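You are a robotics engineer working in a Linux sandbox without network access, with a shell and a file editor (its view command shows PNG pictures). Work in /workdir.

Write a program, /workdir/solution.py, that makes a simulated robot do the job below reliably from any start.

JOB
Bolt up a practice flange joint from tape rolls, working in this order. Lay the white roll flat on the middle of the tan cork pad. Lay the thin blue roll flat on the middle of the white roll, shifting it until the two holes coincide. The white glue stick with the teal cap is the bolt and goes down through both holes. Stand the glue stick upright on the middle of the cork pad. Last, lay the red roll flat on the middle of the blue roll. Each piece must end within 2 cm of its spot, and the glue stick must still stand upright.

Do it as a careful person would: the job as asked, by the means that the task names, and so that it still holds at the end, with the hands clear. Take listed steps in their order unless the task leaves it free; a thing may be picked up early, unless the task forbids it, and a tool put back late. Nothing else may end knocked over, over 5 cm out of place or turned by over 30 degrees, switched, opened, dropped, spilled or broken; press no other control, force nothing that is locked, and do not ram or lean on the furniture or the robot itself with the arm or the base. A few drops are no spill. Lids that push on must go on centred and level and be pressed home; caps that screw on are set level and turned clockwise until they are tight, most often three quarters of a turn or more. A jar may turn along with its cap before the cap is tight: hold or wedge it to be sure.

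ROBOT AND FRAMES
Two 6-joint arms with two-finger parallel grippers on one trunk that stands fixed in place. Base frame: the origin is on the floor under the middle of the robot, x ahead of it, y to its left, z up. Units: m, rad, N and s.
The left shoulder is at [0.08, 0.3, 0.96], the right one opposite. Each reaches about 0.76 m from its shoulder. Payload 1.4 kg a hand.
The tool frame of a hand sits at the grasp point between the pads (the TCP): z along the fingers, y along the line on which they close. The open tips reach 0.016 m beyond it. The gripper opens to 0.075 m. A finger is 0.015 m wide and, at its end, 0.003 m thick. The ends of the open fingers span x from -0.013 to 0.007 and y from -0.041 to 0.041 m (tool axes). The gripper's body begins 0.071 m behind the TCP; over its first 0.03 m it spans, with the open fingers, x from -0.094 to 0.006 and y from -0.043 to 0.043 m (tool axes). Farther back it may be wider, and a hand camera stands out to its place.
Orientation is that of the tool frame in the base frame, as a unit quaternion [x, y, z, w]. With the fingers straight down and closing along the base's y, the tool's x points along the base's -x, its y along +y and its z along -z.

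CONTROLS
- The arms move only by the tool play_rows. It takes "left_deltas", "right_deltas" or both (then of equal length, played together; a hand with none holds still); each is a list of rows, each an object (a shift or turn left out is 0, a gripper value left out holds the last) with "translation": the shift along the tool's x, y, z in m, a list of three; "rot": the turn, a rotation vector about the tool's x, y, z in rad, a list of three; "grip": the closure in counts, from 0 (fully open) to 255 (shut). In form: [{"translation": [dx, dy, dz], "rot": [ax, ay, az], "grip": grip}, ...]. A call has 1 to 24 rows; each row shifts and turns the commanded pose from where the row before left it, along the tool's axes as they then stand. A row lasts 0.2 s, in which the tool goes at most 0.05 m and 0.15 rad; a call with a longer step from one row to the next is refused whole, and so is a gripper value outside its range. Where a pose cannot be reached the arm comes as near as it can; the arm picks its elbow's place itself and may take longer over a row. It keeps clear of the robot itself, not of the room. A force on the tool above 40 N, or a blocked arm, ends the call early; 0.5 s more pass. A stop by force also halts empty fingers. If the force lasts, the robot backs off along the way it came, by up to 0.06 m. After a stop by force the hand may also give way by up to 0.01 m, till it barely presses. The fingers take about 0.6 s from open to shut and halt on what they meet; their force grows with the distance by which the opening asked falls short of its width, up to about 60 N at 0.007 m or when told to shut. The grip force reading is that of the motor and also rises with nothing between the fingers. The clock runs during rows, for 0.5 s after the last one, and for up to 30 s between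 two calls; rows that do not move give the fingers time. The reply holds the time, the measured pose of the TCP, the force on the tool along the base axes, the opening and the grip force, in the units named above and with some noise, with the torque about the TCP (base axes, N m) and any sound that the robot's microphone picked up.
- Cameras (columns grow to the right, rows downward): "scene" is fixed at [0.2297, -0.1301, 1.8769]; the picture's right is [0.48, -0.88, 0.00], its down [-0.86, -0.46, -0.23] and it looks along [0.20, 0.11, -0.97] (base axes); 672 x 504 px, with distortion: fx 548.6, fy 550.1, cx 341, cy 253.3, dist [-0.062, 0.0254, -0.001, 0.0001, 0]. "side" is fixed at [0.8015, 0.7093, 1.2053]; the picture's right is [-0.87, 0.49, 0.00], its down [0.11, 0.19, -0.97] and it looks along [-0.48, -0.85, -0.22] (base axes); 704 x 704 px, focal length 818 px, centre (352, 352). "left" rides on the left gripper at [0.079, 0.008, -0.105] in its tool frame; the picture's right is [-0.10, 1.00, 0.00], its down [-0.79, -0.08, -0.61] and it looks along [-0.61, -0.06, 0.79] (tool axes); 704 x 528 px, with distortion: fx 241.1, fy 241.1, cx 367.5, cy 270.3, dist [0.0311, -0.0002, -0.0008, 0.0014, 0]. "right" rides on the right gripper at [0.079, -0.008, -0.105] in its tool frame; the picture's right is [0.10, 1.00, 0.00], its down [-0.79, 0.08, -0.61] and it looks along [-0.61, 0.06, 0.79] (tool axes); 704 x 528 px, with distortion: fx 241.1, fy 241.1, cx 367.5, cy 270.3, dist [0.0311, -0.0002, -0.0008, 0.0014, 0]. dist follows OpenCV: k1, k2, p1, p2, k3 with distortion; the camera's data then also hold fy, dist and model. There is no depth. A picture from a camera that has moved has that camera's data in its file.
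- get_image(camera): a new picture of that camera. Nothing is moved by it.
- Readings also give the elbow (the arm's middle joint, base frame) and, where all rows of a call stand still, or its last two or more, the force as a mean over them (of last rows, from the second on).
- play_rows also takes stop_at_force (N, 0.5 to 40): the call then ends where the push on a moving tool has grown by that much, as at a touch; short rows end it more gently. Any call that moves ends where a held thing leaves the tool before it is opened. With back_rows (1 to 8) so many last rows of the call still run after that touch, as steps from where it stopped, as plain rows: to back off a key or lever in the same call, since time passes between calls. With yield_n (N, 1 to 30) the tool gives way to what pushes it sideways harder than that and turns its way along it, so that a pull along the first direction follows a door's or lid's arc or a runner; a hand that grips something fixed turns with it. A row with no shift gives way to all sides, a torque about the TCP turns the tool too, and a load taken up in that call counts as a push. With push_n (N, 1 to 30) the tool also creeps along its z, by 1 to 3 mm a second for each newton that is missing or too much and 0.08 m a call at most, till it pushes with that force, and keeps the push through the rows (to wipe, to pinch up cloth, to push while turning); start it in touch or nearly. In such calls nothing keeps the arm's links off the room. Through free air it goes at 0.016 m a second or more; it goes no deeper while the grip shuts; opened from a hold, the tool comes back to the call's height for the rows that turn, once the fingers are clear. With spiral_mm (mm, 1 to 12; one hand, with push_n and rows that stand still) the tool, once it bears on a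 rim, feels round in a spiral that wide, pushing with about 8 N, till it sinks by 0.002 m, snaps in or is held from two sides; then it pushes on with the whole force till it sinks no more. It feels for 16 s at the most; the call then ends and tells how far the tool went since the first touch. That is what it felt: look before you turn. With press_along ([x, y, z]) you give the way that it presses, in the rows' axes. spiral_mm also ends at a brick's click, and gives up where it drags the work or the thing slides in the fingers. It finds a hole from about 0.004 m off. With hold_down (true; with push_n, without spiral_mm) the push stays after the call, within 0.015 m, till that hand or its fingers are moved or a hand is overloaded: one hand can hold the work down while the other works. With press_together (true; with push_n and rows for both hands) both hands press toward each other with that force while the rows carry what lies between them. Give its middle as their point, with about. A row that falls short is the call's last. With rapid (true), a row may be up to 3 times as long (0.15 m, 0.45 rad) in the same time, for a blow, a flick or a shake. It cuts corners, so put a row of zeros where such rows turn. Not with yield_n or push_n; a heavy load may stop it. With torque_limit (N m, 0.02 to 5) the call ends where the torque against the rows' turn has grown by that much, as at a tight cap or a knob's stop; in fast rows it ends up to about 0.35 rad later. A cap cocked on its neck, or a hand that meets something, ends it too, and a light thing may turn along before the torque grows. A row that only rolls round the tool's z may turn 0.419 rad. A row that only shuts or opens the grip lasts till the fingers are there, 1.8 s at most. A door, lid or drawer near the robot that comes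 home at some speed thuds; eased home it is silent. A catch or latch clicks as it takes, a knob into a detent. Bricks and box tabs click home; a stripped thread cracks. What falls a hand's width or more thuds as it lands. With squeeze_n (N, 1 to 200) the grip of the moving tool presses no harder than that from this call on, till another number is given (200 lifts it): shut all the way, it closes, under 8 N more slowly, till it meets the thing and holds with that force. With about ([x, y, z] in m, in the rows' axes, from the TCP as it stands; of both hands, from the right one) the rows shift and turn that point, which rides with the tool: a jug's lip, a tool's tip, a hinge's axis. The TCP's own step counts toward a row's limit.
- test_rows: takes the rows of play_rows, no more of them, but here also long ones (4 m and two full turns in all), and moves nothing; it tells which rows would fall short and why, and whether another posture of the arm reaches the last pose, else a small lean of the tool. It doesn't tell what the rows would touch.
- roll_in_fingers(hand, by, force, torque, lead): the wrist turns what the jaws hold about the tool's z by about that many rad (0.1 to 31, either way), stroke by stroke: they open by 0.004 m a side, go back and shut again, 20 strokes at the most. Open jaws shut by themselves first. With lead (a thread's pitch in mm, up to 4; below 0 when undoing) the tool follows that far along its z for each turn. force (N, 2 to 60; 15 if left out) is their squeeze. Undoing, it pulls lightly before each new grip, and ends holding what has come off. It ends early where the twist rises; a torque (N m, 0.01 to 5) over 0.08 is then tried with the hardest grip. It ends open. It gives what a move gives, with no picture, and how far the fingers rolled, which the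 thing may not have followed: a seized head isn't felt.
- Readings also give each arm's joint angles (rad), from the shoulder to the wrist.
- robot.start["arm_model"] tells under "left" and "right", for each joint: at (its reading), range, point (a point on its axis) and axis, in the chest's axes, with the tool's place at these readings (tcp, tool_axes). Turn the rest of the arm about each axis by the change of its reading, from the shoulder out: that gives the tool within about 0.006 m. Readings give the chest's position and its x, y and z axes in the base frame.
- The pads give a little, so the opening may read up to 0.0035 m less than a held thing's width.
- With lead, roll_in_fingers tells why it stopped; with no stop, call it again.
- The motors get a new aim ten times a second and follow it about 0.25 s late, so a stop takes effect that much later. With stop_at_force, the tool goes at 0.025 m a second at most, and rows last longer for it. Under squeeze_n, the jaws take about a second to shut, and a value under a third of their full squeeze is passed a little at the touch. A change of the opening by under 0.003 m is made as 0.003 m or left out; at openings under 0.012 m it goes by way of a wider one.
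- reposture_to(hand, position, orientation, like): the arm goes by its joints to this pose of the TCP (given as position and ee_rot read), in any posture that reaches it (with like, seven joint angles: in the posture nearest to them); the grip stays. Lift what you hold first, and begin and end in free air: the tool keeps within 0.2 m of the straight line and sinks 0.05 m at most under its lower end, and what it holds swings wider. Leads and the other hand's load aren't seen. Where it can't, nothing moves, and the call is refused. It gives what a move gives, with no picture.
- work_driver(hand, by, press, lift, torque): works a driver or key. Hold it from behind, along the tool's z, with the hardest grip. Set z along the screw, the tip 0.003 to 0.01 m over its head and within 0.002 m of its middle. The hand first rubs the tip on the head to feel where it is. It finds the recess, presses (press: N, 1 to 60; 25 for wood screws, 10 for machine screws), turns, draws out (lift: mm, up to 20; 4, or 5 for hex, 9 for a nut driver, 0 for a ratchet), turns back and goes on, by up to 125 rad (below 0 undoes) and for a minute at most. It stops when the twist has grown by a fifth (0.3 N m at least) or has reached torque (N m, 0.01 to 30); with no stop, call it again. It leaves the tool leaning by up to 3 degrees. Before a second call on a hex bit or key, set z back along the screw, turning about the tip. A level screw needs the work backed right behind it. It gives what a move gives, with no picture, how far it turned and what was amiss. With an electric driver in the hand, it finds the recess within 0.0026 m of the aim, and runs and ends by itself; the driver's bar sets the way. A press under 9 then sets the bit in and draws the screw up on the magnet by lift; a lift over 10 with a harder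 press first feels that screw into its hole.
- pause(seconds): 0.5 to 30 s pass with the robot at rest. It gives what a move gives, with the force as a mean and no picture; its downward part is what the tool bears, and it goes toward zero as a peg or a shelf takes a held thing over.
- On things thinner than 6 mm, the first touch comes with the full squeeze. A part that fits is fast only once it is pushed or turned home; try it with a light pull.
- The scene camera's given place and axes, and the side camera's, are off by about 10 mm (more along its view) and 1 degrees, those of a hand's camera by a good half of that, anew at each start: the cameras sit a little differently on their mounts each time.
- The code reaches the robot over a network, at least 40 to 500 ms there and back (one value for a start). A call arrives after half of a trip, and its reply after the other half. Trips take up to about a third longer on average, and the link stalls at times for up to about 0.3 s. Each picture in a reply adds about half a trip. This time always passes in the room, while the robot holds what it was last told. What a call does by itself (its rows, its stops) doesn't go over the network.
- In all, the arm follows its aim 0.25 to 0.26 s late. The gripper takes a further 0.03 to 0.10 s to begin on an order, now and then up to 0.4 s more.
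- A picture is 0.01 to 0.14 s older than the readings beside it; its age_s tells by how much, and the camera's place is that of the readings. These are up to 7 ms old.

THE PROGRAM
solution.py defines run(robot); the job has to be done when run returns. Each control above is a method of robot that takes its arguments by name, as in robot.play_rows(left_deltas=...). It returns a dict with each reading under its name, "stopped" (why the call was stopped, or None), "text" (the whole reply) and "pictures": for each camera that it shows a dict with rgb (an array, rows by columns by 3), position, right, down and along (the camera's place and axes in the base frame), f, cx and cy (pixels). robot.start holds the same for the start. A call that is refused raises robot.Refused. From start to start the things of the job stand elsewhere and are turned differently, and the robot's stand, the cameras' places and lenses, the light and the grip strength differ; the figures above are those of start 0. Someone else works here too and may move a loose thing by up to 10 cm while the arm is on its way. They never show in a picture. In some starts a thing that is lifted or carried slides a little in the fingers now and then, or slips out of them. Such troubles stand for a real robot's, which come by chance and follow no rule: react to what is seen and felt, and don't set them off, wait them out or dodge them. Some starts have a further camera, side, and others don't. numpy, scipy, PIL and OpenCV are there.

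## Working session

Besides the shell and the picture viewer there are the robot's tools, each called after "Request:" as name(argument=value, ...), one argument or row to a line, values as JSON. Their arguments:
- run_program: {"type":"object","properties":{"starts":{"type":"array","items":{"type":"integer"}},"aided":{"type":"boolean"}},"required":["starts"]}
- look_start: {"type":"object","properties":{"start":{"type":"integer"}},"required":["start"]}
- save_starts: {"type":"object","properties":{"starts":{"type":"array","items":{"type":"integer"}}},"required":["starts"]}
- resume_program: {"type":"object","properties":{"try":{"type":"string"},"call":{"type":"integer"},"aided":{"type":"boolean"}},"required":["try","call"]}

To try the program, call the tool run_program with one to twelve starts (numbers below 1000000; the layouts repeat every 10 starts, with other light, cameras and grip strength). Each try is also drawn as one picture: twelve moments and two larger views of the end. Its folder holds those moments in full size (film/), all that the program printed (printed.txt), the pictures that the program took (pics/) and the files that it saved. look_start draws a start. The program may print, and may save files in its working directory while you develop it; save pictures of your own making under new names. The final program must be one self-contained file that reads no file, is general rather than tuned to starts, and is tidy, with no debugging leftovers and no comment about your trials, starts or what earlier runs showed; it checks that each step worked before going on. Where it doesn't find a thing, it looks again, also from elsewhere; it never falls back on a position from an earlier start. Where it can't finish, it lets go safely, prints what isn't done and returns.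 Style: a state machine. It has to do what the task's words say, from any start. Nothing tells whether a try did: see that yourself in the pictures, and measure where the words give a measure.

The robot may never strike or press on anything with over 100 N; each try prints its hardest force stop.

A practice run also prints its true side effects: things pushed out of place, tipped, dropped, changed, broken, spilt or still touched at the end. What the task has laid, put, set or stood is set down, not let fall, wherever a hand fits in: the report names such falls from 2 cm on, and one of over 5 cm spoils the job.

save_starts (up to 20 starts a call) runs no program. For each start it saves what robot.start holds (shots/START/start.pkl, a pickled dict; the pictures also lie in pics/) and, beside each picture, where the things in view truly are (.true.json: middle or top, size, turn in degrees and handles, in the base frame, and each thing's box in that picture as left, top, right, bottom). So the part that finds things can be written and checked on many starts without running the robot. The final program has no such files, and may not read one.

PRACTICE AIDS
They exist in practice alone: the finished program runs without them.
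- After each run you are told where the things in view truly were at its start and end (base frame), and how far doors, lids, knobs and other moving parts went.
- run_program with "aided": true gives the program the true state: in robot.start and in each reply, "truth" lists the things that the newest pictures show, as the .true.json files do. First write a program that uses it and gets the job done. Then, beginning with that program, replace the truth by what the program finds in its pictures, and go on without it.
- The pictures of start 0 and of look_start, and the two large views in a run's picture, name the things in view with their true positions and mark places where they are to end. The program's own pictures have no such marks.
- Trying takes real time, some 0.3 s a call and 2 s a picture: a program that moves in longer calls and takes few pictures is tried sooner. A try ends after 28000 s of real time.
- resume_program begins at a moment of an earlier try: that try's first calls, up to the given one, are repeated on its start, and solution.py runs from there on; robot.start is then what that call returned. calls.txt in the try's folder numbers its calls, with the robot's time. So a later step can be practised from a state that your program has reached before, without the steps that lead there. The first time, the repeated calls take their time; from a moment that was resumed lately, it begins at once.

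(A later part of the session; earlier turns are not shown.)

```bash
cd /workdir && sed -n 1001,1400p solution.py
```

```text
        if name == "stick":  # the pads square and centre it
            R = swing(self.hold.axis, unit(self.hold.axis * [1, 0, 1]))
            self.hold = Pose(R @ self.hold.p * [1, 0, 1], R @ self.hold.R)

    def let_go(self):
        """Opens the fingers, unless they are open or shut on nothing, and draws them out."""
        if self.held or self.grip == 255 and self.width > 0.005:
            self.held = None
            self.set_width(self.width + RELEASE)
        self.move(hover(self.pose), within=0.02, step=0.012)

    def picture(self):
        return self.robot.get_image(camera=self.side)["pictures"][self.side]

    def view(self):
        """A new picture in the map's frame, with the gripper masked."""
        picture = self.picture()
        self.reading = camera_pose(picture) @ self.given_mount.inverse()
        self.doubt += spread(0.001, 0.006)
        view = View(picture, self.pose @ self.mount)
        finger = np.array([[7, 0, 17], [7, 3, 17], [-10, 0, 16], [7, 25, -55], [7, 25, -70], [-85, 0, -68]])
        for side in (-1, 1):
            view.hide(self.pose.apply((finger / 1000 + [0, self.width / 2, 0]) * [1, side, 1]))
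        view.hide(self.pose.apply(np.array([[x, y, z] for x in (0.008, -0.09) for y in (-0.045, 0.045)
                                            for z in (-0.064, -0.13)])))
        return view

    def hide_in(self, view):
        """Masks this arm in a picture from a fixed camera."""
        elbow, wrist = self.elbow + self.offset[:3], self.pose.apply(self.chain.wrist)
        margin = 0.015 + np.sqrt(self.doubt[0, 0])
        view.hide(box_round(np.array([self.shoulder, elbow]), 0.08))
        view.hide(box_round(np.array([elbow, wrist + 0.06 * UP, wrist]), 0.06 + margin))
        for ball in self.balls():
            view.hide(box_round(self.pose.apply(ball[:3])[None], ball[3] + margin))

    def calibrate(self):
        """Finds how the camera sits on the gripper, from the fingers' outline at two openings."""
        views = []
        for width in (FULL_OPENING, 0.044):
            self.set_width(width)
            edges = finger_edges(self.width, -self.outward)
            views.append((View(self.picture(), self.mount), lambda eye, edges=edges: edges))
        doubt = spread(0.006, 0.008)
        starts = [locate(view, model, ORIGIN, doubt).pose for view, model in views]
        fit = max((refine(views, start, ORIGIN, doubt, 4) for start in starts), key=lambda fit: fit.hits)
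        if fit.share > 0.6:
            self.mount = fit.pose.inverse() @ self.mount
        return fit.share > 0.6

    def sight(self, view, model, known):
        """Fits a mapped part in this hand's picture and, if it is there, corrects the offset by it."""
        slope = -lever(known.p - self.pose.p)
        doubt = slope @ self.doubt @ slope.T + map_doubt(known)
        view.camera = self.pose @ self.mount
        fit = locate(view, model, known, doubt)
        if fit.clear:
            seen = self.pose.inverse() @ fit.pose
            gain = self.doubt @ slope.T @ np.linalg.inv(doubt)
            self.offset += gain @ fit.change
            self.doubt -= gain @ (doubt - fit.doubt) @ gain.T
            fit.pose = self.pose @ seen
        return fit

    def look(self, view, bench, target=None):
        """Sights the mapped parts that are in view, the target last; returns the target's fit."""
        if self.held:
            view.hide(skin(self.held, self.pose @ self.hold))
        models = {name: bench.model(name, pose) for name, pose in bench.parts.items()}
        size = {name: view.shows(laid_out(view, models[name], pose)[1]).sum() / apart(pose.p, view.camera.p)
                for name, pose in bench.parts.items()}
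        for name in sorted(models, key=lambda name: size[name] * bench.parts[name].level, reverse=True)[:3]:
            self.sight(view, models[name], bench.parts[name])
        return target and self.sight(view, models[target], bench.parts[target])

    def check_hold(self, view, bench):
        """Measures how the held part sits in the fingers."""
        expected = self.pose @ self.hold
        slope = lever(expected.p - self.pose.p)
        model = bench.model(self.held, expected)
        fit = locate(view, model, expected, slope @ spread(0.003, 0.04) @ slope.T)
        for pivot in (0.0, -0.3, 0.3):
            guess = self.pose @ Pose(np.zeros(3), about(1, pivot)) @ self.hold
            other = locate(view, model, guess, slope @ spread(0.007, 0.13) @ slope.T)
            fit = other if other.merit > fit.merit + 10 * abs(pivot) else fit
            if fit.share > 0.75:
                break
        if fit.clear and fit.shown > 2 * FEWEST_EDGES:
            self.hold = self.pose.inverse() @ Pose(fit.pose.p, swing(expected.axis, fit.pose.axis) @ expected.R)
        return fit

    def forget(self, shift=0.004):
        """The offset changes with the arm's posture and load."""
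        self.doubt += spread(shift, 0.018)


# ------------------------------------------------------------------------------------- planning

OPENING, WIDE_OPENING = 0.044, 0.052
BITE = {"white": 0.026, "blue": 0.016, "red": 0.024, "stick": 0.022}  # fingertips below the top
LIFT = 0.022
EXTRA_MOVE, DRAG = 3.5, 1.5  # the costs of carrying a part once more, and of dragging it
SLANTS = (0.0, -0.05, 0.05, -0.1, 0.1, -0.16, -0.22)  # a roll may be set down this far from level, at a cost
SPINS = Pose(np.zeros((72, 3)), about(2, np.arange(72) * np.pi / 36))


@dataclass
class Plan:
    """A hand's way of taking a part, or of setting it down at, dragging it to or taking it over at a goal."""
    hand: Hand
    name: str
    tool: Pose
    goal: Pose
    cost: float
    means: str = "carry"
    opening: float = OPENING


def rise(bench, name, pose):
    """How far a part at this pose has to go straight up to be free."""
    return max(ENTRY[name], LIFT) if bench.in_joint(pose) else LIFT


def grasps(name, level):
    """Tool poses in the part's frame, and their costs: rolls are pinched by their wall, the stick by its cap."""
    if name in ROLLS:
        tilts, sides = range(20 if level else -16, 64, 3), (-WALL, WALL)
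    else:
        tilts, sides = range(25, 86, 5) if level else range(-160, 161, 8), (0.0,)
    tilt, side = (grid.ravel() for grid in np.meshgrid(np.radians(tilts), sides))
    sin, cos, tan = np.sin(tilt), np.cos(tilt), np.tan(tilt)
    bite, back = BITE[name], np.zeros_like(tilt)
    if name in ROLLS:  # much tilted fingers must bite less deeply, or the curved wall wedges out of them
        bite = np.minimum(bite, 0.04 / np.maximum(tan, 0.1) ** 2)
        back = 0.016 * sin + 0.001 * cos - bite * tan / 2
    elif not level:  # the fingertips must stay above the bench
        back = np.sign(tilt) * np.maximum(0.016 * np.abs(sin) + 0.0065 * np.abs(cos) - 0.008, 0)
    height = HEIGHT[name] / 2 - bite + 0.016 * cos + 0.0065 * np.abs(sin)
    cost = 2 * (tilt - 0.6) ** 2 + 200 * (BITE[name] - bite)
    return Pose(np.column_stack([-back, side, height]), pointing(0.0, tilt)), cost


def foot_grasps():
    """Grips on the foot of the lying stick, and their costs. Fingers that come down askew square it as they shut."""
    tilt, skew = (grid.ravel() for grid in np.meshgrid(np.radians(np.arange(-156, 157, 8)),
                                                       np.radians([0, -15, 15, -30, 30])))
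    R = about(0, skew) @ pointing(0.0, tilt)
    tip = np.column_stack([np.sign(tilt) * (0.008 - 0.0065 * np.abs(np.cos(tilt))), 0 * tilt, 0 * tilt - 0.028])
    return Pose(tip - 0.016 * R[..., 2], R), 12 * skew ** 2


def strain(bench, hand, tools, balls, skip):
    """Zero for poses well within reach and clear of everything, infinite for impossible ones."""
    slack = hand.slack(tools)
    cost, reached = np.full(slack.shape, np.inf), slack > 0.002
    gaps = bench.clearance(tools[reached].apply(balls[:, :3]), skip) - balls[:, 3]
    tight = 2 * ramp(slack[reached], 0.04, 0.0) ** 2 + np.sum(ramp(gaps, 0.028, 0.0) ** 2, axis=-1)
    cost[reached] = np.where(gaps.min(axis=-1) > 0.003, tight, np.inf)
    return cost


def exposure(bench, places):
    """The cost of holding a part high up, or near the bench's edge."""
    return 4 * (places[..., 2] - BENCH_Z) + 0.9 * ramp(bench.edge_gap[cells(places)], 0.15, 0.0) ** 2


def workable(bench, hand, name, tool):
    """Whether a planned tool pose is still possible now that it has been corrected."""
    balls = hand_balls(hand.width)
    gaps = bench.clearance(tool.apply(balls[:, :3]), (name,)) - balls[:, 3]
    return hand.slack(tool) > -0.002 and gaps.min() > -0.003


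def rate(bench, hand, name, pose, grips, width):
    """For each grip, the best tool pose round a part at this pose, and its cost."""
    tools = (pose @ SPINS)[None] @ grips[:, None]
    balls = hand_balls(width)
    stages = (tools, hover(tools), tools.shifted(rise(bench, name, pose) * UP))
    cost = sum(strain(bench, hand, stage, balls, (name,)) for stage in stages)
    cost += 0.3 * (1 - np.sum(unit(tools.axis * [1, 1, 0]) * unit((tools.p - hand.shoulder) * [1, 1, 0]), axis=-1))
    best = np.arange(len(cost)), cost.argmin(axis=1)
    return tools[best], cost[best]


def hooks(name):
    """Poses of the shut fingertips in a roll's hole, in its frame, and how deep each one hooks."""
    tilt, roll, overlap = (grid.ravel() for grid in np.meshgrid(
        np.radians(np.arange(38, 82, 2)), np.radians([-90, -60, -30, 0, 30, 60, 90]),
        [-0.009, -0.004, 0.006, 0.013, 0.018, 0.024, 0.030]))
    depth = overlap * np.tan(np.pi / 2 - tilt - 0.17 * np.abs(np.sin(roll)))
    depth = depth.clip(0, HEIGHT[name] - 0.012)
    R = pointing(0.0, tilt) @ about(2, roll)
    corner = rotate(R, np.array([0.0062, 0.0, 0.016]))
    tip = np.column_stack([overlap - BORE, 0 * depth, HEIGHT[name] / 2 - depth])
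    return Pose(tip - corner, R), depth


def cheapest(plans):
    best = min(filter(None, plans), key=lambda plan: plan.cost, default=None)
    return best if best is not None and np.isfinite(best.cost) else None


class Mover:
    """Plans how one part gets to its seat: at once, by way of a free spot, or dragged first."""

    def __init__(self, bench, hands, name):
        self.bench, self.hands, self.name = bench, hands, name
        self.source = bench.parts.get(name)
        self.seat = bench.seat(name) if "pad" in bench.parts else None
        self.slants = SLANTS if name in ROLLS else SLANTS[:1]
        self.grips, self.grip_costs, self.seat_costs = {}, {}, {}
        for level in (True, False):
            self.grips[level], self.grip_costs[level] = grasps(name, level)
            self.seat_costs[level] = {hand: self.setting(hand, self.seat, self.grips[level], self.slants)[1]
                                      for hand in hands if self.seat}
        self.picks = {hand: self.taking(hand, self.source) for hand in hands if self.source}

    def taking(self, hand, pose):
        """For each grip that suits a part at this pose, the tool pose that takes it, and its cost."""
        tools, cost = rate(self.bench, hand, self.name, pose, self.grips[pose.level], OPENING)
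        return tools, cost + self.grip_costs[pose.level]

    def setting(self, hand, goal, grips, slants):
        """For each grip, the tool's axes that set the part down at a goal, and the cost."""
        width = RELEASE + (RADIUS[self.name] - BORE if self.name in ROLLS else 2 * RADIUS[self.name])
        rated = [rate(self.bench, hand, self.name, goal, grips @ Pose(np.zeros(3), about(1, slant)), width)
                 for slant in slants]
        costs = np.array([cost + max(20 * abs(slant), 80 * abs(slant) - 6) for slant, (_, cost) in zip(slants, rated)])
        axes = np.array([tools.R for tools, _ in rated])
        return axes[costs.argmin(axis=0), np.arange(costs.shape[1])], costs.min(axis=0)

    def carry(self, goal, slants=SLANTS[:1]):
        """The next move that brings the part to a goal: setting it down if held, else taking it."""
        plans = []
        for hand in self.hands:
            if hand.held == self.name:
                (axes,), (cost,) = self.setting(hand, goal, hand.hold.inverse()[None], slants)
                pose = Pose(goal.p, axes @ hand.hold.R)
                pose = pose.shifted((underside(self.name, goal) - underside(self.name, pose)) * UP)
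                plans.append(Plan(hand, self.name, pose @ hand.hold.inverse(), pose, cost))
            elif hand in self.picks and np.isfinite(self.picks[hand][1]).any():
                tools, cost = self.picks[hand]
                cost = cost + self.setting(hand, goal, self.grips[self.source.level], slants)[1]
                plans.append(Plan(hand, self.name, tools[cost.argmin()], goal, cost.min()))
        return cheapest(plans)

    def onward(self, spot):
        """The cost of taking the part from a spot to its seat; failing that, of having it nearer to a fit hand."""
        fit = {hand: cost for hand, cost in self.seat_costs[True].items() if np.isfinite(cost).any()}
        if not fit:
            return np.inf
        shoulder = min(fit, key=lambda hand: fit[hand].min()).shoulder
        distance = apart(spot.p, shoulder)
        nearer = self.source is None or distance < apart(self.source.p, shoulder) - 0.015
        return min(60 * distance if nearer else np.inf,
                   *(np.min(self.taking(hand, spot)[1] + cost) for hand, cost in fit.items()))

    def spots(self):
        """Free places within reach, one in each square of a coarse grid."""
        squares = np.column_stack([GRID_X[::16, ::16].ravel(), GRID_Y[::16, ::16].ravel()])
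        places = squares[:, None] + np.array([[x, y] for x in (0, -0.01, 0.01, -0.02) for y in (0, -0.01, 0.01, -0.02)])
        room = self.bench.room_for(self.name, places).clip(max=0.02)
        places = places[np.arange(len(places)), room.argmax(axis=1)]
        reach = np.min([apart(places, hand.shoulder) for hand in self.hands], axis=0)
        return [resting(self.name, xy, BENCH_Z) for xy in places[(room.max(axis=1) > 0.004) & (reach < 0.66)]]

    def deposits(self, spots):
        """The moves that leave the part at each of these spots."""
        plans = list(filter(None, map(self.carry, spots)))
        for plan in plans:
            plan.cost += 3 * ramp(self.bench.room_for(self.name, plan.goal.p), 0.02, 0.0)
        return plans

    def aside(self, near, avoid=np.zeros((0, 3))):
        """A move that leaves the part on the bare bench, near a point and clear of some others."""
        spots = [spot for spot in self.spots() if np.all(apart(avoid, spot.p) > RADIUS[self.name] + 0.06)]
        plans = self.deposits(sorted(spots, key=lambda spot: apart(spot.p, near))[:40])
        for plan in plans:
            plan.cost += 5 * apart(plan.goal.p, near) + min(self.onward(plan.goal), 2 * EXTRA_MOVE)
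        return cheapest(plans) or self.relay() or self.askew()

    def relay(self):
        plans = self.deposits(self.spots())
        for plan in plans:
            plan.cost += EXTRA_MOVE + self.onward(plan.goal)
        return cheapest(plans)

    def askew(self):
        """Takes a fallen part by a grip that does not suit its seat, so as to get a better one afterwards."""
        plans = []
        for hand in self.hands if self.source and not self.source.level else ():
            grips, grip_cost = foot_grasps() if self.name == "stick" else (self.grips[False], self.grip_costs[False])
            tools, cost = rate(self.bench, hand, self.name, self.source, grips, WIDE_OPENING)
            cost += grip_cost + (2 if self.name == "stick" else 4) * EXTRA_MOVE
            plans.append(Plan(hand, self.name, tools[cost.argmin()], self.source, cost.min(), opening=WIDE_OPENING))
        return cheapest(plans)

    def regrip(self):
        """Gets rid of such a grip: the stick is handed over, a roll set down at the least slant possible."""
        if self.source:
            return None
        if self.name == "stick":
            return self.hand_over()
        return cheapest(self.carry(spot, np.arange(-0.7, 0.71, 0.1)) for spot in self.spots())

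    def hand_over(self):
        """Finds where the free hand can take the stick by its cap from the hand that holds its foot."""
        giver, taker = sorted(self.hands, key=lambda hand: hand.held is None)
        onward = self.grip_costs[True] + np.minimum(self.seat_costs[True][taker], EXTRA_MOVE)
        grips, balls = SPINS @ self.grips[True][onward.argmin()], hand_balls(OPENING)
        gaps = ball_distance(giver.hold.inverse().carry(balls), grips.apply(balls[:, :3])) - balls[:, 3]
        crowding = np.where(gaps.min(axis=1) > 0.008, np.sum(ramp(gaps, 0.04, 0.0) ** 2, axis=1), np.inf)
        random = np.random.default_rng(2)
        places = random.uniform([0.4, -0.25, 1.0], [0.7, 0.25, 1.15], (8000, 3))
        poses = Pose(places, turn(random.normal(size=places.shape)))
        offers = poses @ giver.hold.inverse()
        cost = sum(strain(self.bench, giver, stage, giver.balls(), ()) for stage in (offers, hover(offers)))
        cost += 0.5 * np.linalg.norm(rotvec(giver.pose.R.T @ offers.R), axis=1) + 0.5 * poses.lean
        cost += exposure(self.bench, poses.p)
        best = np.argsort(cost)[:500]
        tools = poses[best, None] @ grips[None]
        cost = cost[best, None] + crowding
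        cost += sum(strain(self.bench, taker, stage, balls, ()) for stage in (tools, hover(tools)))
        k = np.unravel_index(cost.argmin(), cost.shape)
        return cheapest([Plan(taker, self.name, tools[k], poses[best[k[0]]], cost[k] + EXTRA_MOVE, "hand over")])

    def drag(self, hand):
        """Draws a roll that lies too far off toward the hand's shoulder."""
        bench, name, source = self.bench, self.name, self.source
        away = source.p - hand.shoulder
        shapes, depth = hooks(name)
        balls, plans = hand_balls(0.0), []
        least_room = min(0.012, bench.room_for(name, source.p) - 0.003)
        for way in np.arctan2(away[1], away[0]) + np.radians(np.arange(-60, 61, 12)):
            tools = Pose(source.p, swing(UP, source.axis) @ about(2, way)) @ shapes
            cost = sum(strain(bench, hand, stage, balls, (name,)) for stage in (tools, hover(tools)))
            cost += DRAG + 12 * ramp(depth, 0.014, 0.0) ** 2 + 3 * EXTRA_MOVE * ramp(source.lean, 0.2, 0.5)
            for length in np.arange(0.02, 0.21, 0.02):
                shift = -length * heading(way)
                goal = resting(name, source.p + shift, BENCH_Z)
                room = bench.room_for(name, goal.p)
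                cost[np.isinf(strain(bench, hand, tools.shifted(shift), balls, (name,)))] = np.inf
                if np.isinf(cost.min()) or room < least_room:
                    break
                awkward = ramp(apart(goal.p, hand.shoulder), 0.55, 0.67) ** 2 + ramp(room, 0.01, 0.0)
                total = cost.min() + 4 * length + awkward + self.onward(goal)
                plans.append(Plan(hand, name, tools[cost.argmin()], goal, total, "drag"))
        return cheapest(plans)

    def best(self):
        plan = self.carry(self.seat, self.slants)
        if plan and plan.cost < EXTRA_MOVE:
            return plan
        plans = [plan, self.relay(), self.askew()]
        if self.name == "stick":
            plans.append(self.regrip())
        elif self.source and underside(self.name, self.source) < BENCH_Z + 0.012:
            plans += [self.drag(hand) for hand in self.hands]
        return cheapest(plans) or self.regrip()


def next_move(bench, hands, name):
    """The best move toward seating a part; it may be to take a later part out of the hand's way."""
    plan = Mover(bench, hands, name).best()
    if name not in bench.parts or plan and plan.cost < EXTRA_MOVE:
        return plan
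    for other in STEPS[STEPS.index(name) + 1:]:
        if other in bench.parts and apart(bench.parts[other].p, bench.parts[name].p) < 0.25:
            free = Mover(bench.without(other), hands, name).best()
            if free and (plan is None or free.cost + EXTRA_MOVE < plan.cost):
                balls = hand_balls(OPENING)[:, :3]
                needed = np.vstack([free.tool.apply(balls), hover(free.tool).apply(balls), skin(name, free.goal)])
                plan = Mover(bench, hands, other).aside(bench.parts[other].p, needed) or plan
                break
    return plan


def route(bench, hand, goal):
    """A path to a pose that stays within reach and keeps the hand and its load clear."""
    knots = np.linspace(0, 4, 45)
    line = hand.pose.toward(goal, ramp(knots, 1, 3))
    if hand.slack(line).min() < -0.06:
        line = hand.sweep(goal, ramp(knots, 1, 3))
    bends = np.maximum(0, 1 - np.abs(knots[:, None] - [1, 2, 3]))
    balls, skip = hand.balls(), (hand.held,)
    margins = np.where(np.arange(len(balls)) < len(hand_balls(0.0)), 0.028, 0.02)  # of the hand, of its load
    ends = line[[0, -1]].apply(balls[:, :3])
    end_gaps = bench.clearance(ends, skip) - balls[:, 3]
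    end_slack = hand.slack(line[[0, -1]])

    def paths(vias):
        change = bends @ vias
        return Pose(line.p + change[..., :3], turn(change[..., 3:]) @ line.R)

    def judge(path):
        points = path.apply(balls[:, :3]).astype(np.float32)
        gaps = bench.clearance(points, skip) - balls[:, 3]
        wanted, reserve = margins, 0.015
        for k, end in enumerate((line[0], line[-1])):
            gone = np.linalg.norm(path.p - end.p, axis=-1)
```

```bash
cd /workdir && sed -n 1401,1772p solution.py
```

```text
            wanted = np.minimum(wanted, end_gaps[k] + 0.4 * gone[..., None])
            reserve = np.minimum(reserve, end_slack[k] + 0.1 * gone)
        lack = np.maximum((wanted - gaps).max(axis=-1), 2 * (reserve - hand.slack(path))).clip(0)
        length = np.linalg.norm(np.diff(points[..., [0, -1], :], axis=-3), axis=-1).mean(axis=-1).sum(axis=-1)
        risk = exposure(bench, (path @ hand.hold).p).mean(axis=-1) if hand.held else 0.0
        return length + risk + 40 * lack.max(axis=-1) + 60 * lack.mean(axis=-1), lack.max(axis=-1)

    random = np.random.default_rng(1)
    scatter = np.array([0.035, 0.035, 0.035, 0.1, 0.12, 0.12])
    vias = (random.normal(size=(150, 1, 6)) + 0.6 * random.normal(size=(150, 3, 6)) + [0, 0, 1, 0, 0, 0]) * scatter
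    vias[0] = 0
    for stage in range(14):
        cost, lack = judge(paths(vias))
        best = vias[np.argsort(cost)[:10]]
        if stage >= (8 if hand.held else 3) and lack[cost.argmin()] < 0.003:
            break
        vias = np.vstack([best, np.repeat(best, 12, axis=0)
                          + random.normal(size=(120, 3, 6)) * scatter * 0.5 * 0.87 ** stage])
    if lack[cost.argmin()] > 0.017:
        raise Trouble(f"no clear way for the {hand.side} hand")
    return list(paths(best[0])[1:])


# ---------------------------------------------------------------------------- the state machine

WELL_SET, SET = 0.012, 0.016  # a part farther from its spot is set again: at first, and at the most
LEAST_BITE = 0.008
MOST_TROUBLES, MOST_MOVES = 16, 45


class Job:
    """Each state is a method that does its work and returns the next state."""

    def __init__(self, robot):
        self.robot = robot
        self.hands = [Hand(robot, side) for side in ("left", "right")]
        self.unaligned = list(self.hands)
        self.bench = Bench()
        self.overhead = None
        self.plan = None
        self.way_back = None  # the plan that puts the held part back
        self.laid = set()
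        self.doubted = {}
        self.settings = Counter()
        self.searches = self.dead_ends = self.moves = self.troubles = 0

    def run(self):
        state = self.get_ready
        while state:
            try:
                state = state()
            except (Trouble, self.robot.Refused) as trouble:
                print(f"Trouble: {trouble}.")
                self.troubles += 1
                state = self.recover if self.troubles < MOST_TROUBLES + 4 else self.report

    # States

    def get_ready(self):
        for hand in self.hands:
            hand.move(hand.pose.shifted([-0.03, 0.0, 0.115]), within=0.02, step=0.03)
            hand.move(hand.station(*PARK), within=0.02, step=0.03)
        return self.survey

    def survey(self):
        """Brings the map up to date from the overhead camera."""
        self.park_free_hands()
        picture = self.robot.get_image(camera="scene")["pictures"]["scene"]
        self.overhead = self.overhead or overhead_pose(picture)
        view = View(picture, self.overhead)
        for hand in self.hands:
            hand.hide_in(view)
        for name in self.not_held():
            self.bench.update(view, name)
        if self.bench.parts:
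            self.bench.map_things(view)
        if self.unaligned:
            return self.align
        return self.search if self.missing() else self.choose

    def align(self):
        """Ties each hand's camera to its fingers, and its readings to the map."""
        hand = self.unaligned[0]
        for lookout in LOOKOUTS:
            self.travel(hand, hand.station(*lookout))
            if hand.calibrate():
                break
        hand.look(hand.view(), self.bench)
        self.unaligned.pop(0)
        self.park_free_hands()
        return self.align if self.unaligned else self.survey

    def search(self):
        """Looks from elsewhere for what the overhead picture did not show."""
        print("Looking again for the " + ", ".join(LABEL[name] for name in self.missing()) + ".")
        self.searches += 1
        if self.searches > 2 + len(LOOKOUTS):
            return self.give_up
        loaded = self.loaded()
        if loaded and self.searches == 1:
            self.travel(loaded, self.lifted(self.way_back))
        elif self.searches > 1:
            for hand in self.hands:
                if not hand.held:
                    self.travel(hand, hand.station(*LOOKOUTS[self.searches % len(LOOKOUTS)]))
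                view = hand.view()
                for name in self.missing():
                    pose = self.bench.find(view, name, doubt=0.01)
                    if pose:
                        self.bench.parts[name] = pose
                self.park_free_hands()
        return self.survey if self.missing() else self.choose

    def choose(self):
        """Plans the next move of the first step that is not done."""
        self.searches = 0
        self.moves += 1
        name, loaded = next(iter(self.undone()), None), self.loaded()
        if name is None:
            return self.report
        in_the_way = self.in_the_way(name)
        if loaded and (loaded.held != name or in_the_way):
            mover = Mover(self.bench, self.hands, loaded.held)
            self.plan = mover.aside(loaded.pose.p) or mover.regrip()
        elif loaded and name in ROLLS and self.bench.in_joint(self.way_back.goal):  # bares its support to the camera
            mover = Mover(self.bench, self.hands, name)
            self.plan = mover.aside(loaded.pose.p) or mover.best()
        elif in_the_way:
            self.plan = Mover(self.bench, self.hands, in_the_way).aside(self.bench.parts[in_the_way].p)
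        else:
            self.plan = next_move(self.bench, self.hands, name)
        self.dead_ends = 0 if self.plan else self.dead_ends + 1
        if self.moves > MOST_MOVES or self.dead_ends > 2:
            return self.give_up
        if self.plan is None:
            raise Trouble(f"no way to bring the {LABEL[name]} to its place")
        self.park_free_hands(self.plan.hand)
        carry = self.place if loaded else self.pick
        return {"carry": carry, "drag": self.drag, "hand over": self.hand_over}[self.plan.means]

    def pick(self):
        hand, name = self.plan.hand, self.plan.name
        if not self.grasp():
            return self.choose
        self.laid.discard(name)
        hand.move(self.lifted(self.way_back), within=0.006, step=0.012)
        self.check_hold(hand, hand.view())
        if hand.bite < LEAST_BITE and self.way_back.goal.level:
            print(f"The {LABEL[name]} has slid to the fingertips; putting it back.")
            self.plan = self.way_back
            return self.place
        print(f"Took the {LABEL[name]} with the {hand.side} hand.")
        return self.survey

    def hand_over(self):
        plan, giver = self.plan, self.loaded()
        self.travel(giver, plan.goal @ giver.hold.inverse())
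        view = giver.view()
        self.check_hold(giver, view)
        giver.look(view, self.bench)
        self.bench.parts[plan.name] = giver.pose @ giver.hold
        plan.tool = giver.pose @ giver.hold @ plan.goal.inverse() @ plan.tool
        if not self.grasp():
            raise Trouble(f"the {plan.hand.side} hand can't get at the {LABEL[plan.name]}")
        giver.let_go()
        print(f"Handed the {LABEL[plan.name]} over.")
        return self.survey

    def place(self):
        hand, name, goal = self.plan.hand, self.plan.name, self.plan.goal
        above = rise(self.bench, name, goal) * UP
        self.travel(hand, self.lifted(self.plan))
        for _ in range(3):
            tool = self.line_up()
            if not workable(self.bench, hand, name, tool):
                return self.choose
            if apart(hand.pose.p, tool.p) < 0.003 and hand.pose.distance(tool)[1] < 0.03:
                break
            hand.move(tool.shifted(above), step=0.012)
        hand.move(tool.shifted(0.007 * UP), step=0.012)
        tool = self.line_up(insist=False)
        if hand.pose.distance(tool)[1] > 0.1 or apart(hand.pose.p, tool.p) > 0.012:
            raise Trouble(f"the {LABEL[name]} is not over its place")
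        hand.move(tool.shifted(0.004 * UP), within=0.0015, step=0.008)
        self.touch_down(hand, tool)
        pose = hand.pose @ hand.hold
        self.bench.parts[name] = pose if pose.lean > 1 else resting(name, pose.p, underside(name, goal))
        if self.bench.in_joint(goal):
            self.laid.add(name)
            self.settings[name] += 1
        hand.let_go()
        print(f"Set the {LABEL[name]} down.")
        return self.survey

    def drag(self):
        hand, name = self.plan.hand, self.plan.name
        hand.set_width(0.0, squeeze_n=SQUEEZE[name])
        if not self.home_in():
            return self.choose
        hand.move(self.aim().shifted(0.012 * UP), within=0.003, step=0.012)
        tool = self.aim(insist=False).shifted(-0.008 * UP)
        end = tool.shifted((self.plan.goal.p - self.bench.parts[name].p) * 1.05)
        hand.follow([tool], step=0.008, free=False)
        hand.follow(list(tool.toward(end, np.linspace(0, 1, 16)[1:])), step=0.008, free=False)
        self.bench.parts[name] = self.plan.goal
        hand.move(hand.pose.shifted(0.035 * UP), within=0.02, step=0.012)
        print(f"Drew the {LABEL[name]} nearer.")
        return self.survey

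    def recover(self):
        """Frees the hands that were at work, and looks anew."""
        reply = self.robot.pause(seconds=1.0)
        for hand in self.hands:
            hand.read(reply)
            if hand.held and not hand.grips(hand.held):
                print(f"The {LABEL[hand.held]} has slipped out of the fingers.")
                hand.let_go()
            elif hand.held:
                self.bench.parts.pop(hand.held, None)
                part = hand.pose @ hand.hold
                up = rise(self.bench, hand.held, part)
                lack = (seat_height(hand.held) if up > LIFT else BENCH_Z) + up - underside(hand.held, part)
                if lack > 0.005:
                    hand.move(hand.pose.shifted(lack * UP), within=0.02, step=0.012)
            elif self.plan and hand is self.plan.hand and not hand.parked:
                hand.let_go()
            hand.forget(0.0 if hand.parked else 0.008)
        self.plan = None
        return self.survey if self.troubles < MOST_TROUBLES else self.give_up

    def give_up(self):
        """Sets down what is held and clears the hands."""
        loaded = self.loaded()
        plans = (Mover(self.bench, self.hands, loaded.held).aside(loaded.pose.p), self.way_back) if loaded else ()
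        for plan in plans:
            if plan and loaded.held:
                self.plan = plan
                self.place()
        self.park_free_hands()
        return self.report

    def report(self):
        undone = self.undone()
        print("Not in place: " + ", ".join(LABEL[name] for name in undone) + "." if undone else "The joint is done.")

    # What is known

    def loaded(self):
        return next((hand for hand in self.hands if hand.held), None)

    def not_held(self):
        return [name for name in (*reversed(STEPS), "pad") if all(hand.held != name for hand in self.hands)]

    def missing(self):
        """What the next step needs and the map lacks."""
        step = next(iter(self.undone()), None)
        return [name for name in self.not_held()
                if name not in self.bench.parts and step and name in (step, "pad", *STEPS[:STEPS.index(step)])]

    def undone(self):
        begun = self.laid | {hand.held for hand in self.hands}

        def done(name):
            final = self.settings[name] >= 3 or any(later in begun for later in STEPS[STEPS.index(name) + 1:])
            return name in self.laid and self.bench.miss(name) < (SET if final else WELL_SET)
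        return [name for name in STEPS if not done(name)]

    def in_the_way(self, name):
        """A later part that lies on this one or on its seat, and has to be taken off first."""
        parts, seat = self.bench.parts, self.bench.seat(name)
        for later in reversed(STEPS[STEPS.index(name) + 1:]):
            if later in parts and (apart(parts[later].p, seat.p) < 0.05
                                   or name in parts and later in self.bench.covers(name)):
                return later
        return None

    # Skills

    def travel(self, hand, goal):
        bench = self.bench
        for other in self.hands:
            if other is not hand and not other.parked:
                bench = bench.beside(other.pose.carry(other.balls()))
        hand.follow(route(bench, hand, goal), step=0.022 if hand.held else 0.035)
        hand.forget()

    def park_free_hands(self, spared=None):
        for hand in self.hands:
            if not (hand.held or hand.parked or hand is spared):
                self.travel(hand, hand.station(*PARK))

    def lifted(self, plan):
        return plan.tool.shifted(rise(self.bench, plan.name, plan.goal) * UP)

    def measure(self, hand, view, name, insist):
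        """Corrects the map's pose of a part by the hand's camera.

        If it is not seen, the map stands; with insist, only once the overhead camera has confirmed it.
        """
        known, fit = self.bench.parts[name], hand.look(view, self.bench, name)
        if insist and not fit.clear:
            stray = locate(view, self.bench.model(name, known), known, spread([0.01, 0.01, 0.004], 0.12))
            fit = stray if stray.share > 0.7 and stray.shown > 3 * FEWEST_EDGES else fit
        confirmed = name in self.doubted and apart(self.doubted[name].p, known.p) < 0.005
        if fit.clear:
            axis = UP if known.level and fit.pose.lean < 0.07 else fit.pose.axis
            self.bench.parts[name] = Pose(fit.pose.p, swing(known.axis, axis) @ known.R)
        elif insist and fit.shown >= FEWEST_EDGES and not confirmed:
            self.doubted[name] = self.bench.parts.pop(name)
            raise Trouble(f"the {LABEL[name]} is not where it was")
        return self.bench.parts[name]

    def aim(self, insist=True):
        """Carries the planned tool pose along with the part as it is seen now."""
        plan = self.plan
        grip = self.bench.parts[plan.name].inverse() @ plan.tool
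        plan.tool = self.measure(plan.hand, plan.hand.view(), plan.name, insist) @ grip
        return plan.tool

    def home_in(self):
        """Goes to hover over the part. False if, seen from there, the plan does not work."""
        plan = self.plan
        self.travel(plan.hand, hover(plan.tool))
        if not workable(self.bench, plan.hand, plan.name, self.aim()):
            return False
        plan.hand.move(hover(plan.tool), within=0.004)
        return True

    def grasp(self):
        """Shuts the fingers on the part as planned. False if, seen from nearby, the plan does not work."""
        hand, name = self.plan.hand, self.plan.name
        hand.set_width(self.plan.opening)
        if not self.home_in():
            return False
        hand.move(self.aim(), step=0.012)
        tool, pose = self.aim(insist=False), self.bench.parts[name]
        if hand.pose.distance(tool)[0] > 0.003:
            hand.move(tool, step=0.012)
        hand.shut_on(name, pose)
        self.way_back = Plan(hand, name, tool, self.bench.parts.pop(name), 0.0)
        return True

    def check_hold(self, hand, view):
        if not hand.grips(hand.held):
            raise Trouble(f"the {LABEL[hand.held]} is no longer held")
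        hand.check_hold(view, self.bench)

    def line_up(self, insist=True):
        """The tool pose that puts the held part on its goal, as both are seen now."""
        plan, hand = self.plan, self.plan.hand
        view = hand.view()
        self.check_hold(hand, view)
        known = self.bench.parts.get(LANDMARK[plan.name])
        if known and self.bench.in_joint(plan.goal):
            plan.goal = plan.goal.shifted(self.measure(hand, view, LANDMARK[plan.name], insist).p - known.p)
        else:
            hand.look(view, self.bench)
        R = swing(plan.tool.R @ hand.hold.axis, plan.goal.axis) @ plan.tool.R
        return Pose(plan.goal.p - R @ hand.hold.p, R)

    @staticmethod
    def touch_down(hand, tool):
        """Lowers the aim until the hand no longer follows it."""
        for depth in np.arange(0.004, 0.032, 0.004):
            hand.follow([tool.shifted(-depth * UP)], step=0.006, free=False)
            if hand.pose.p[2] > tool.p[2] - depth + 0.004:
                return
        raise Trouble("nothing bears the part")


def run(robot):
    Job(robot).run()
```

```bash
cd /workdir && mkdir -p bak024 && cp dev/p[0-9]_*.py solution.py bak024/ && md5sum solution.py
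```

```text
4753500e2a685474d8093c10441c7f28  solution.py
```

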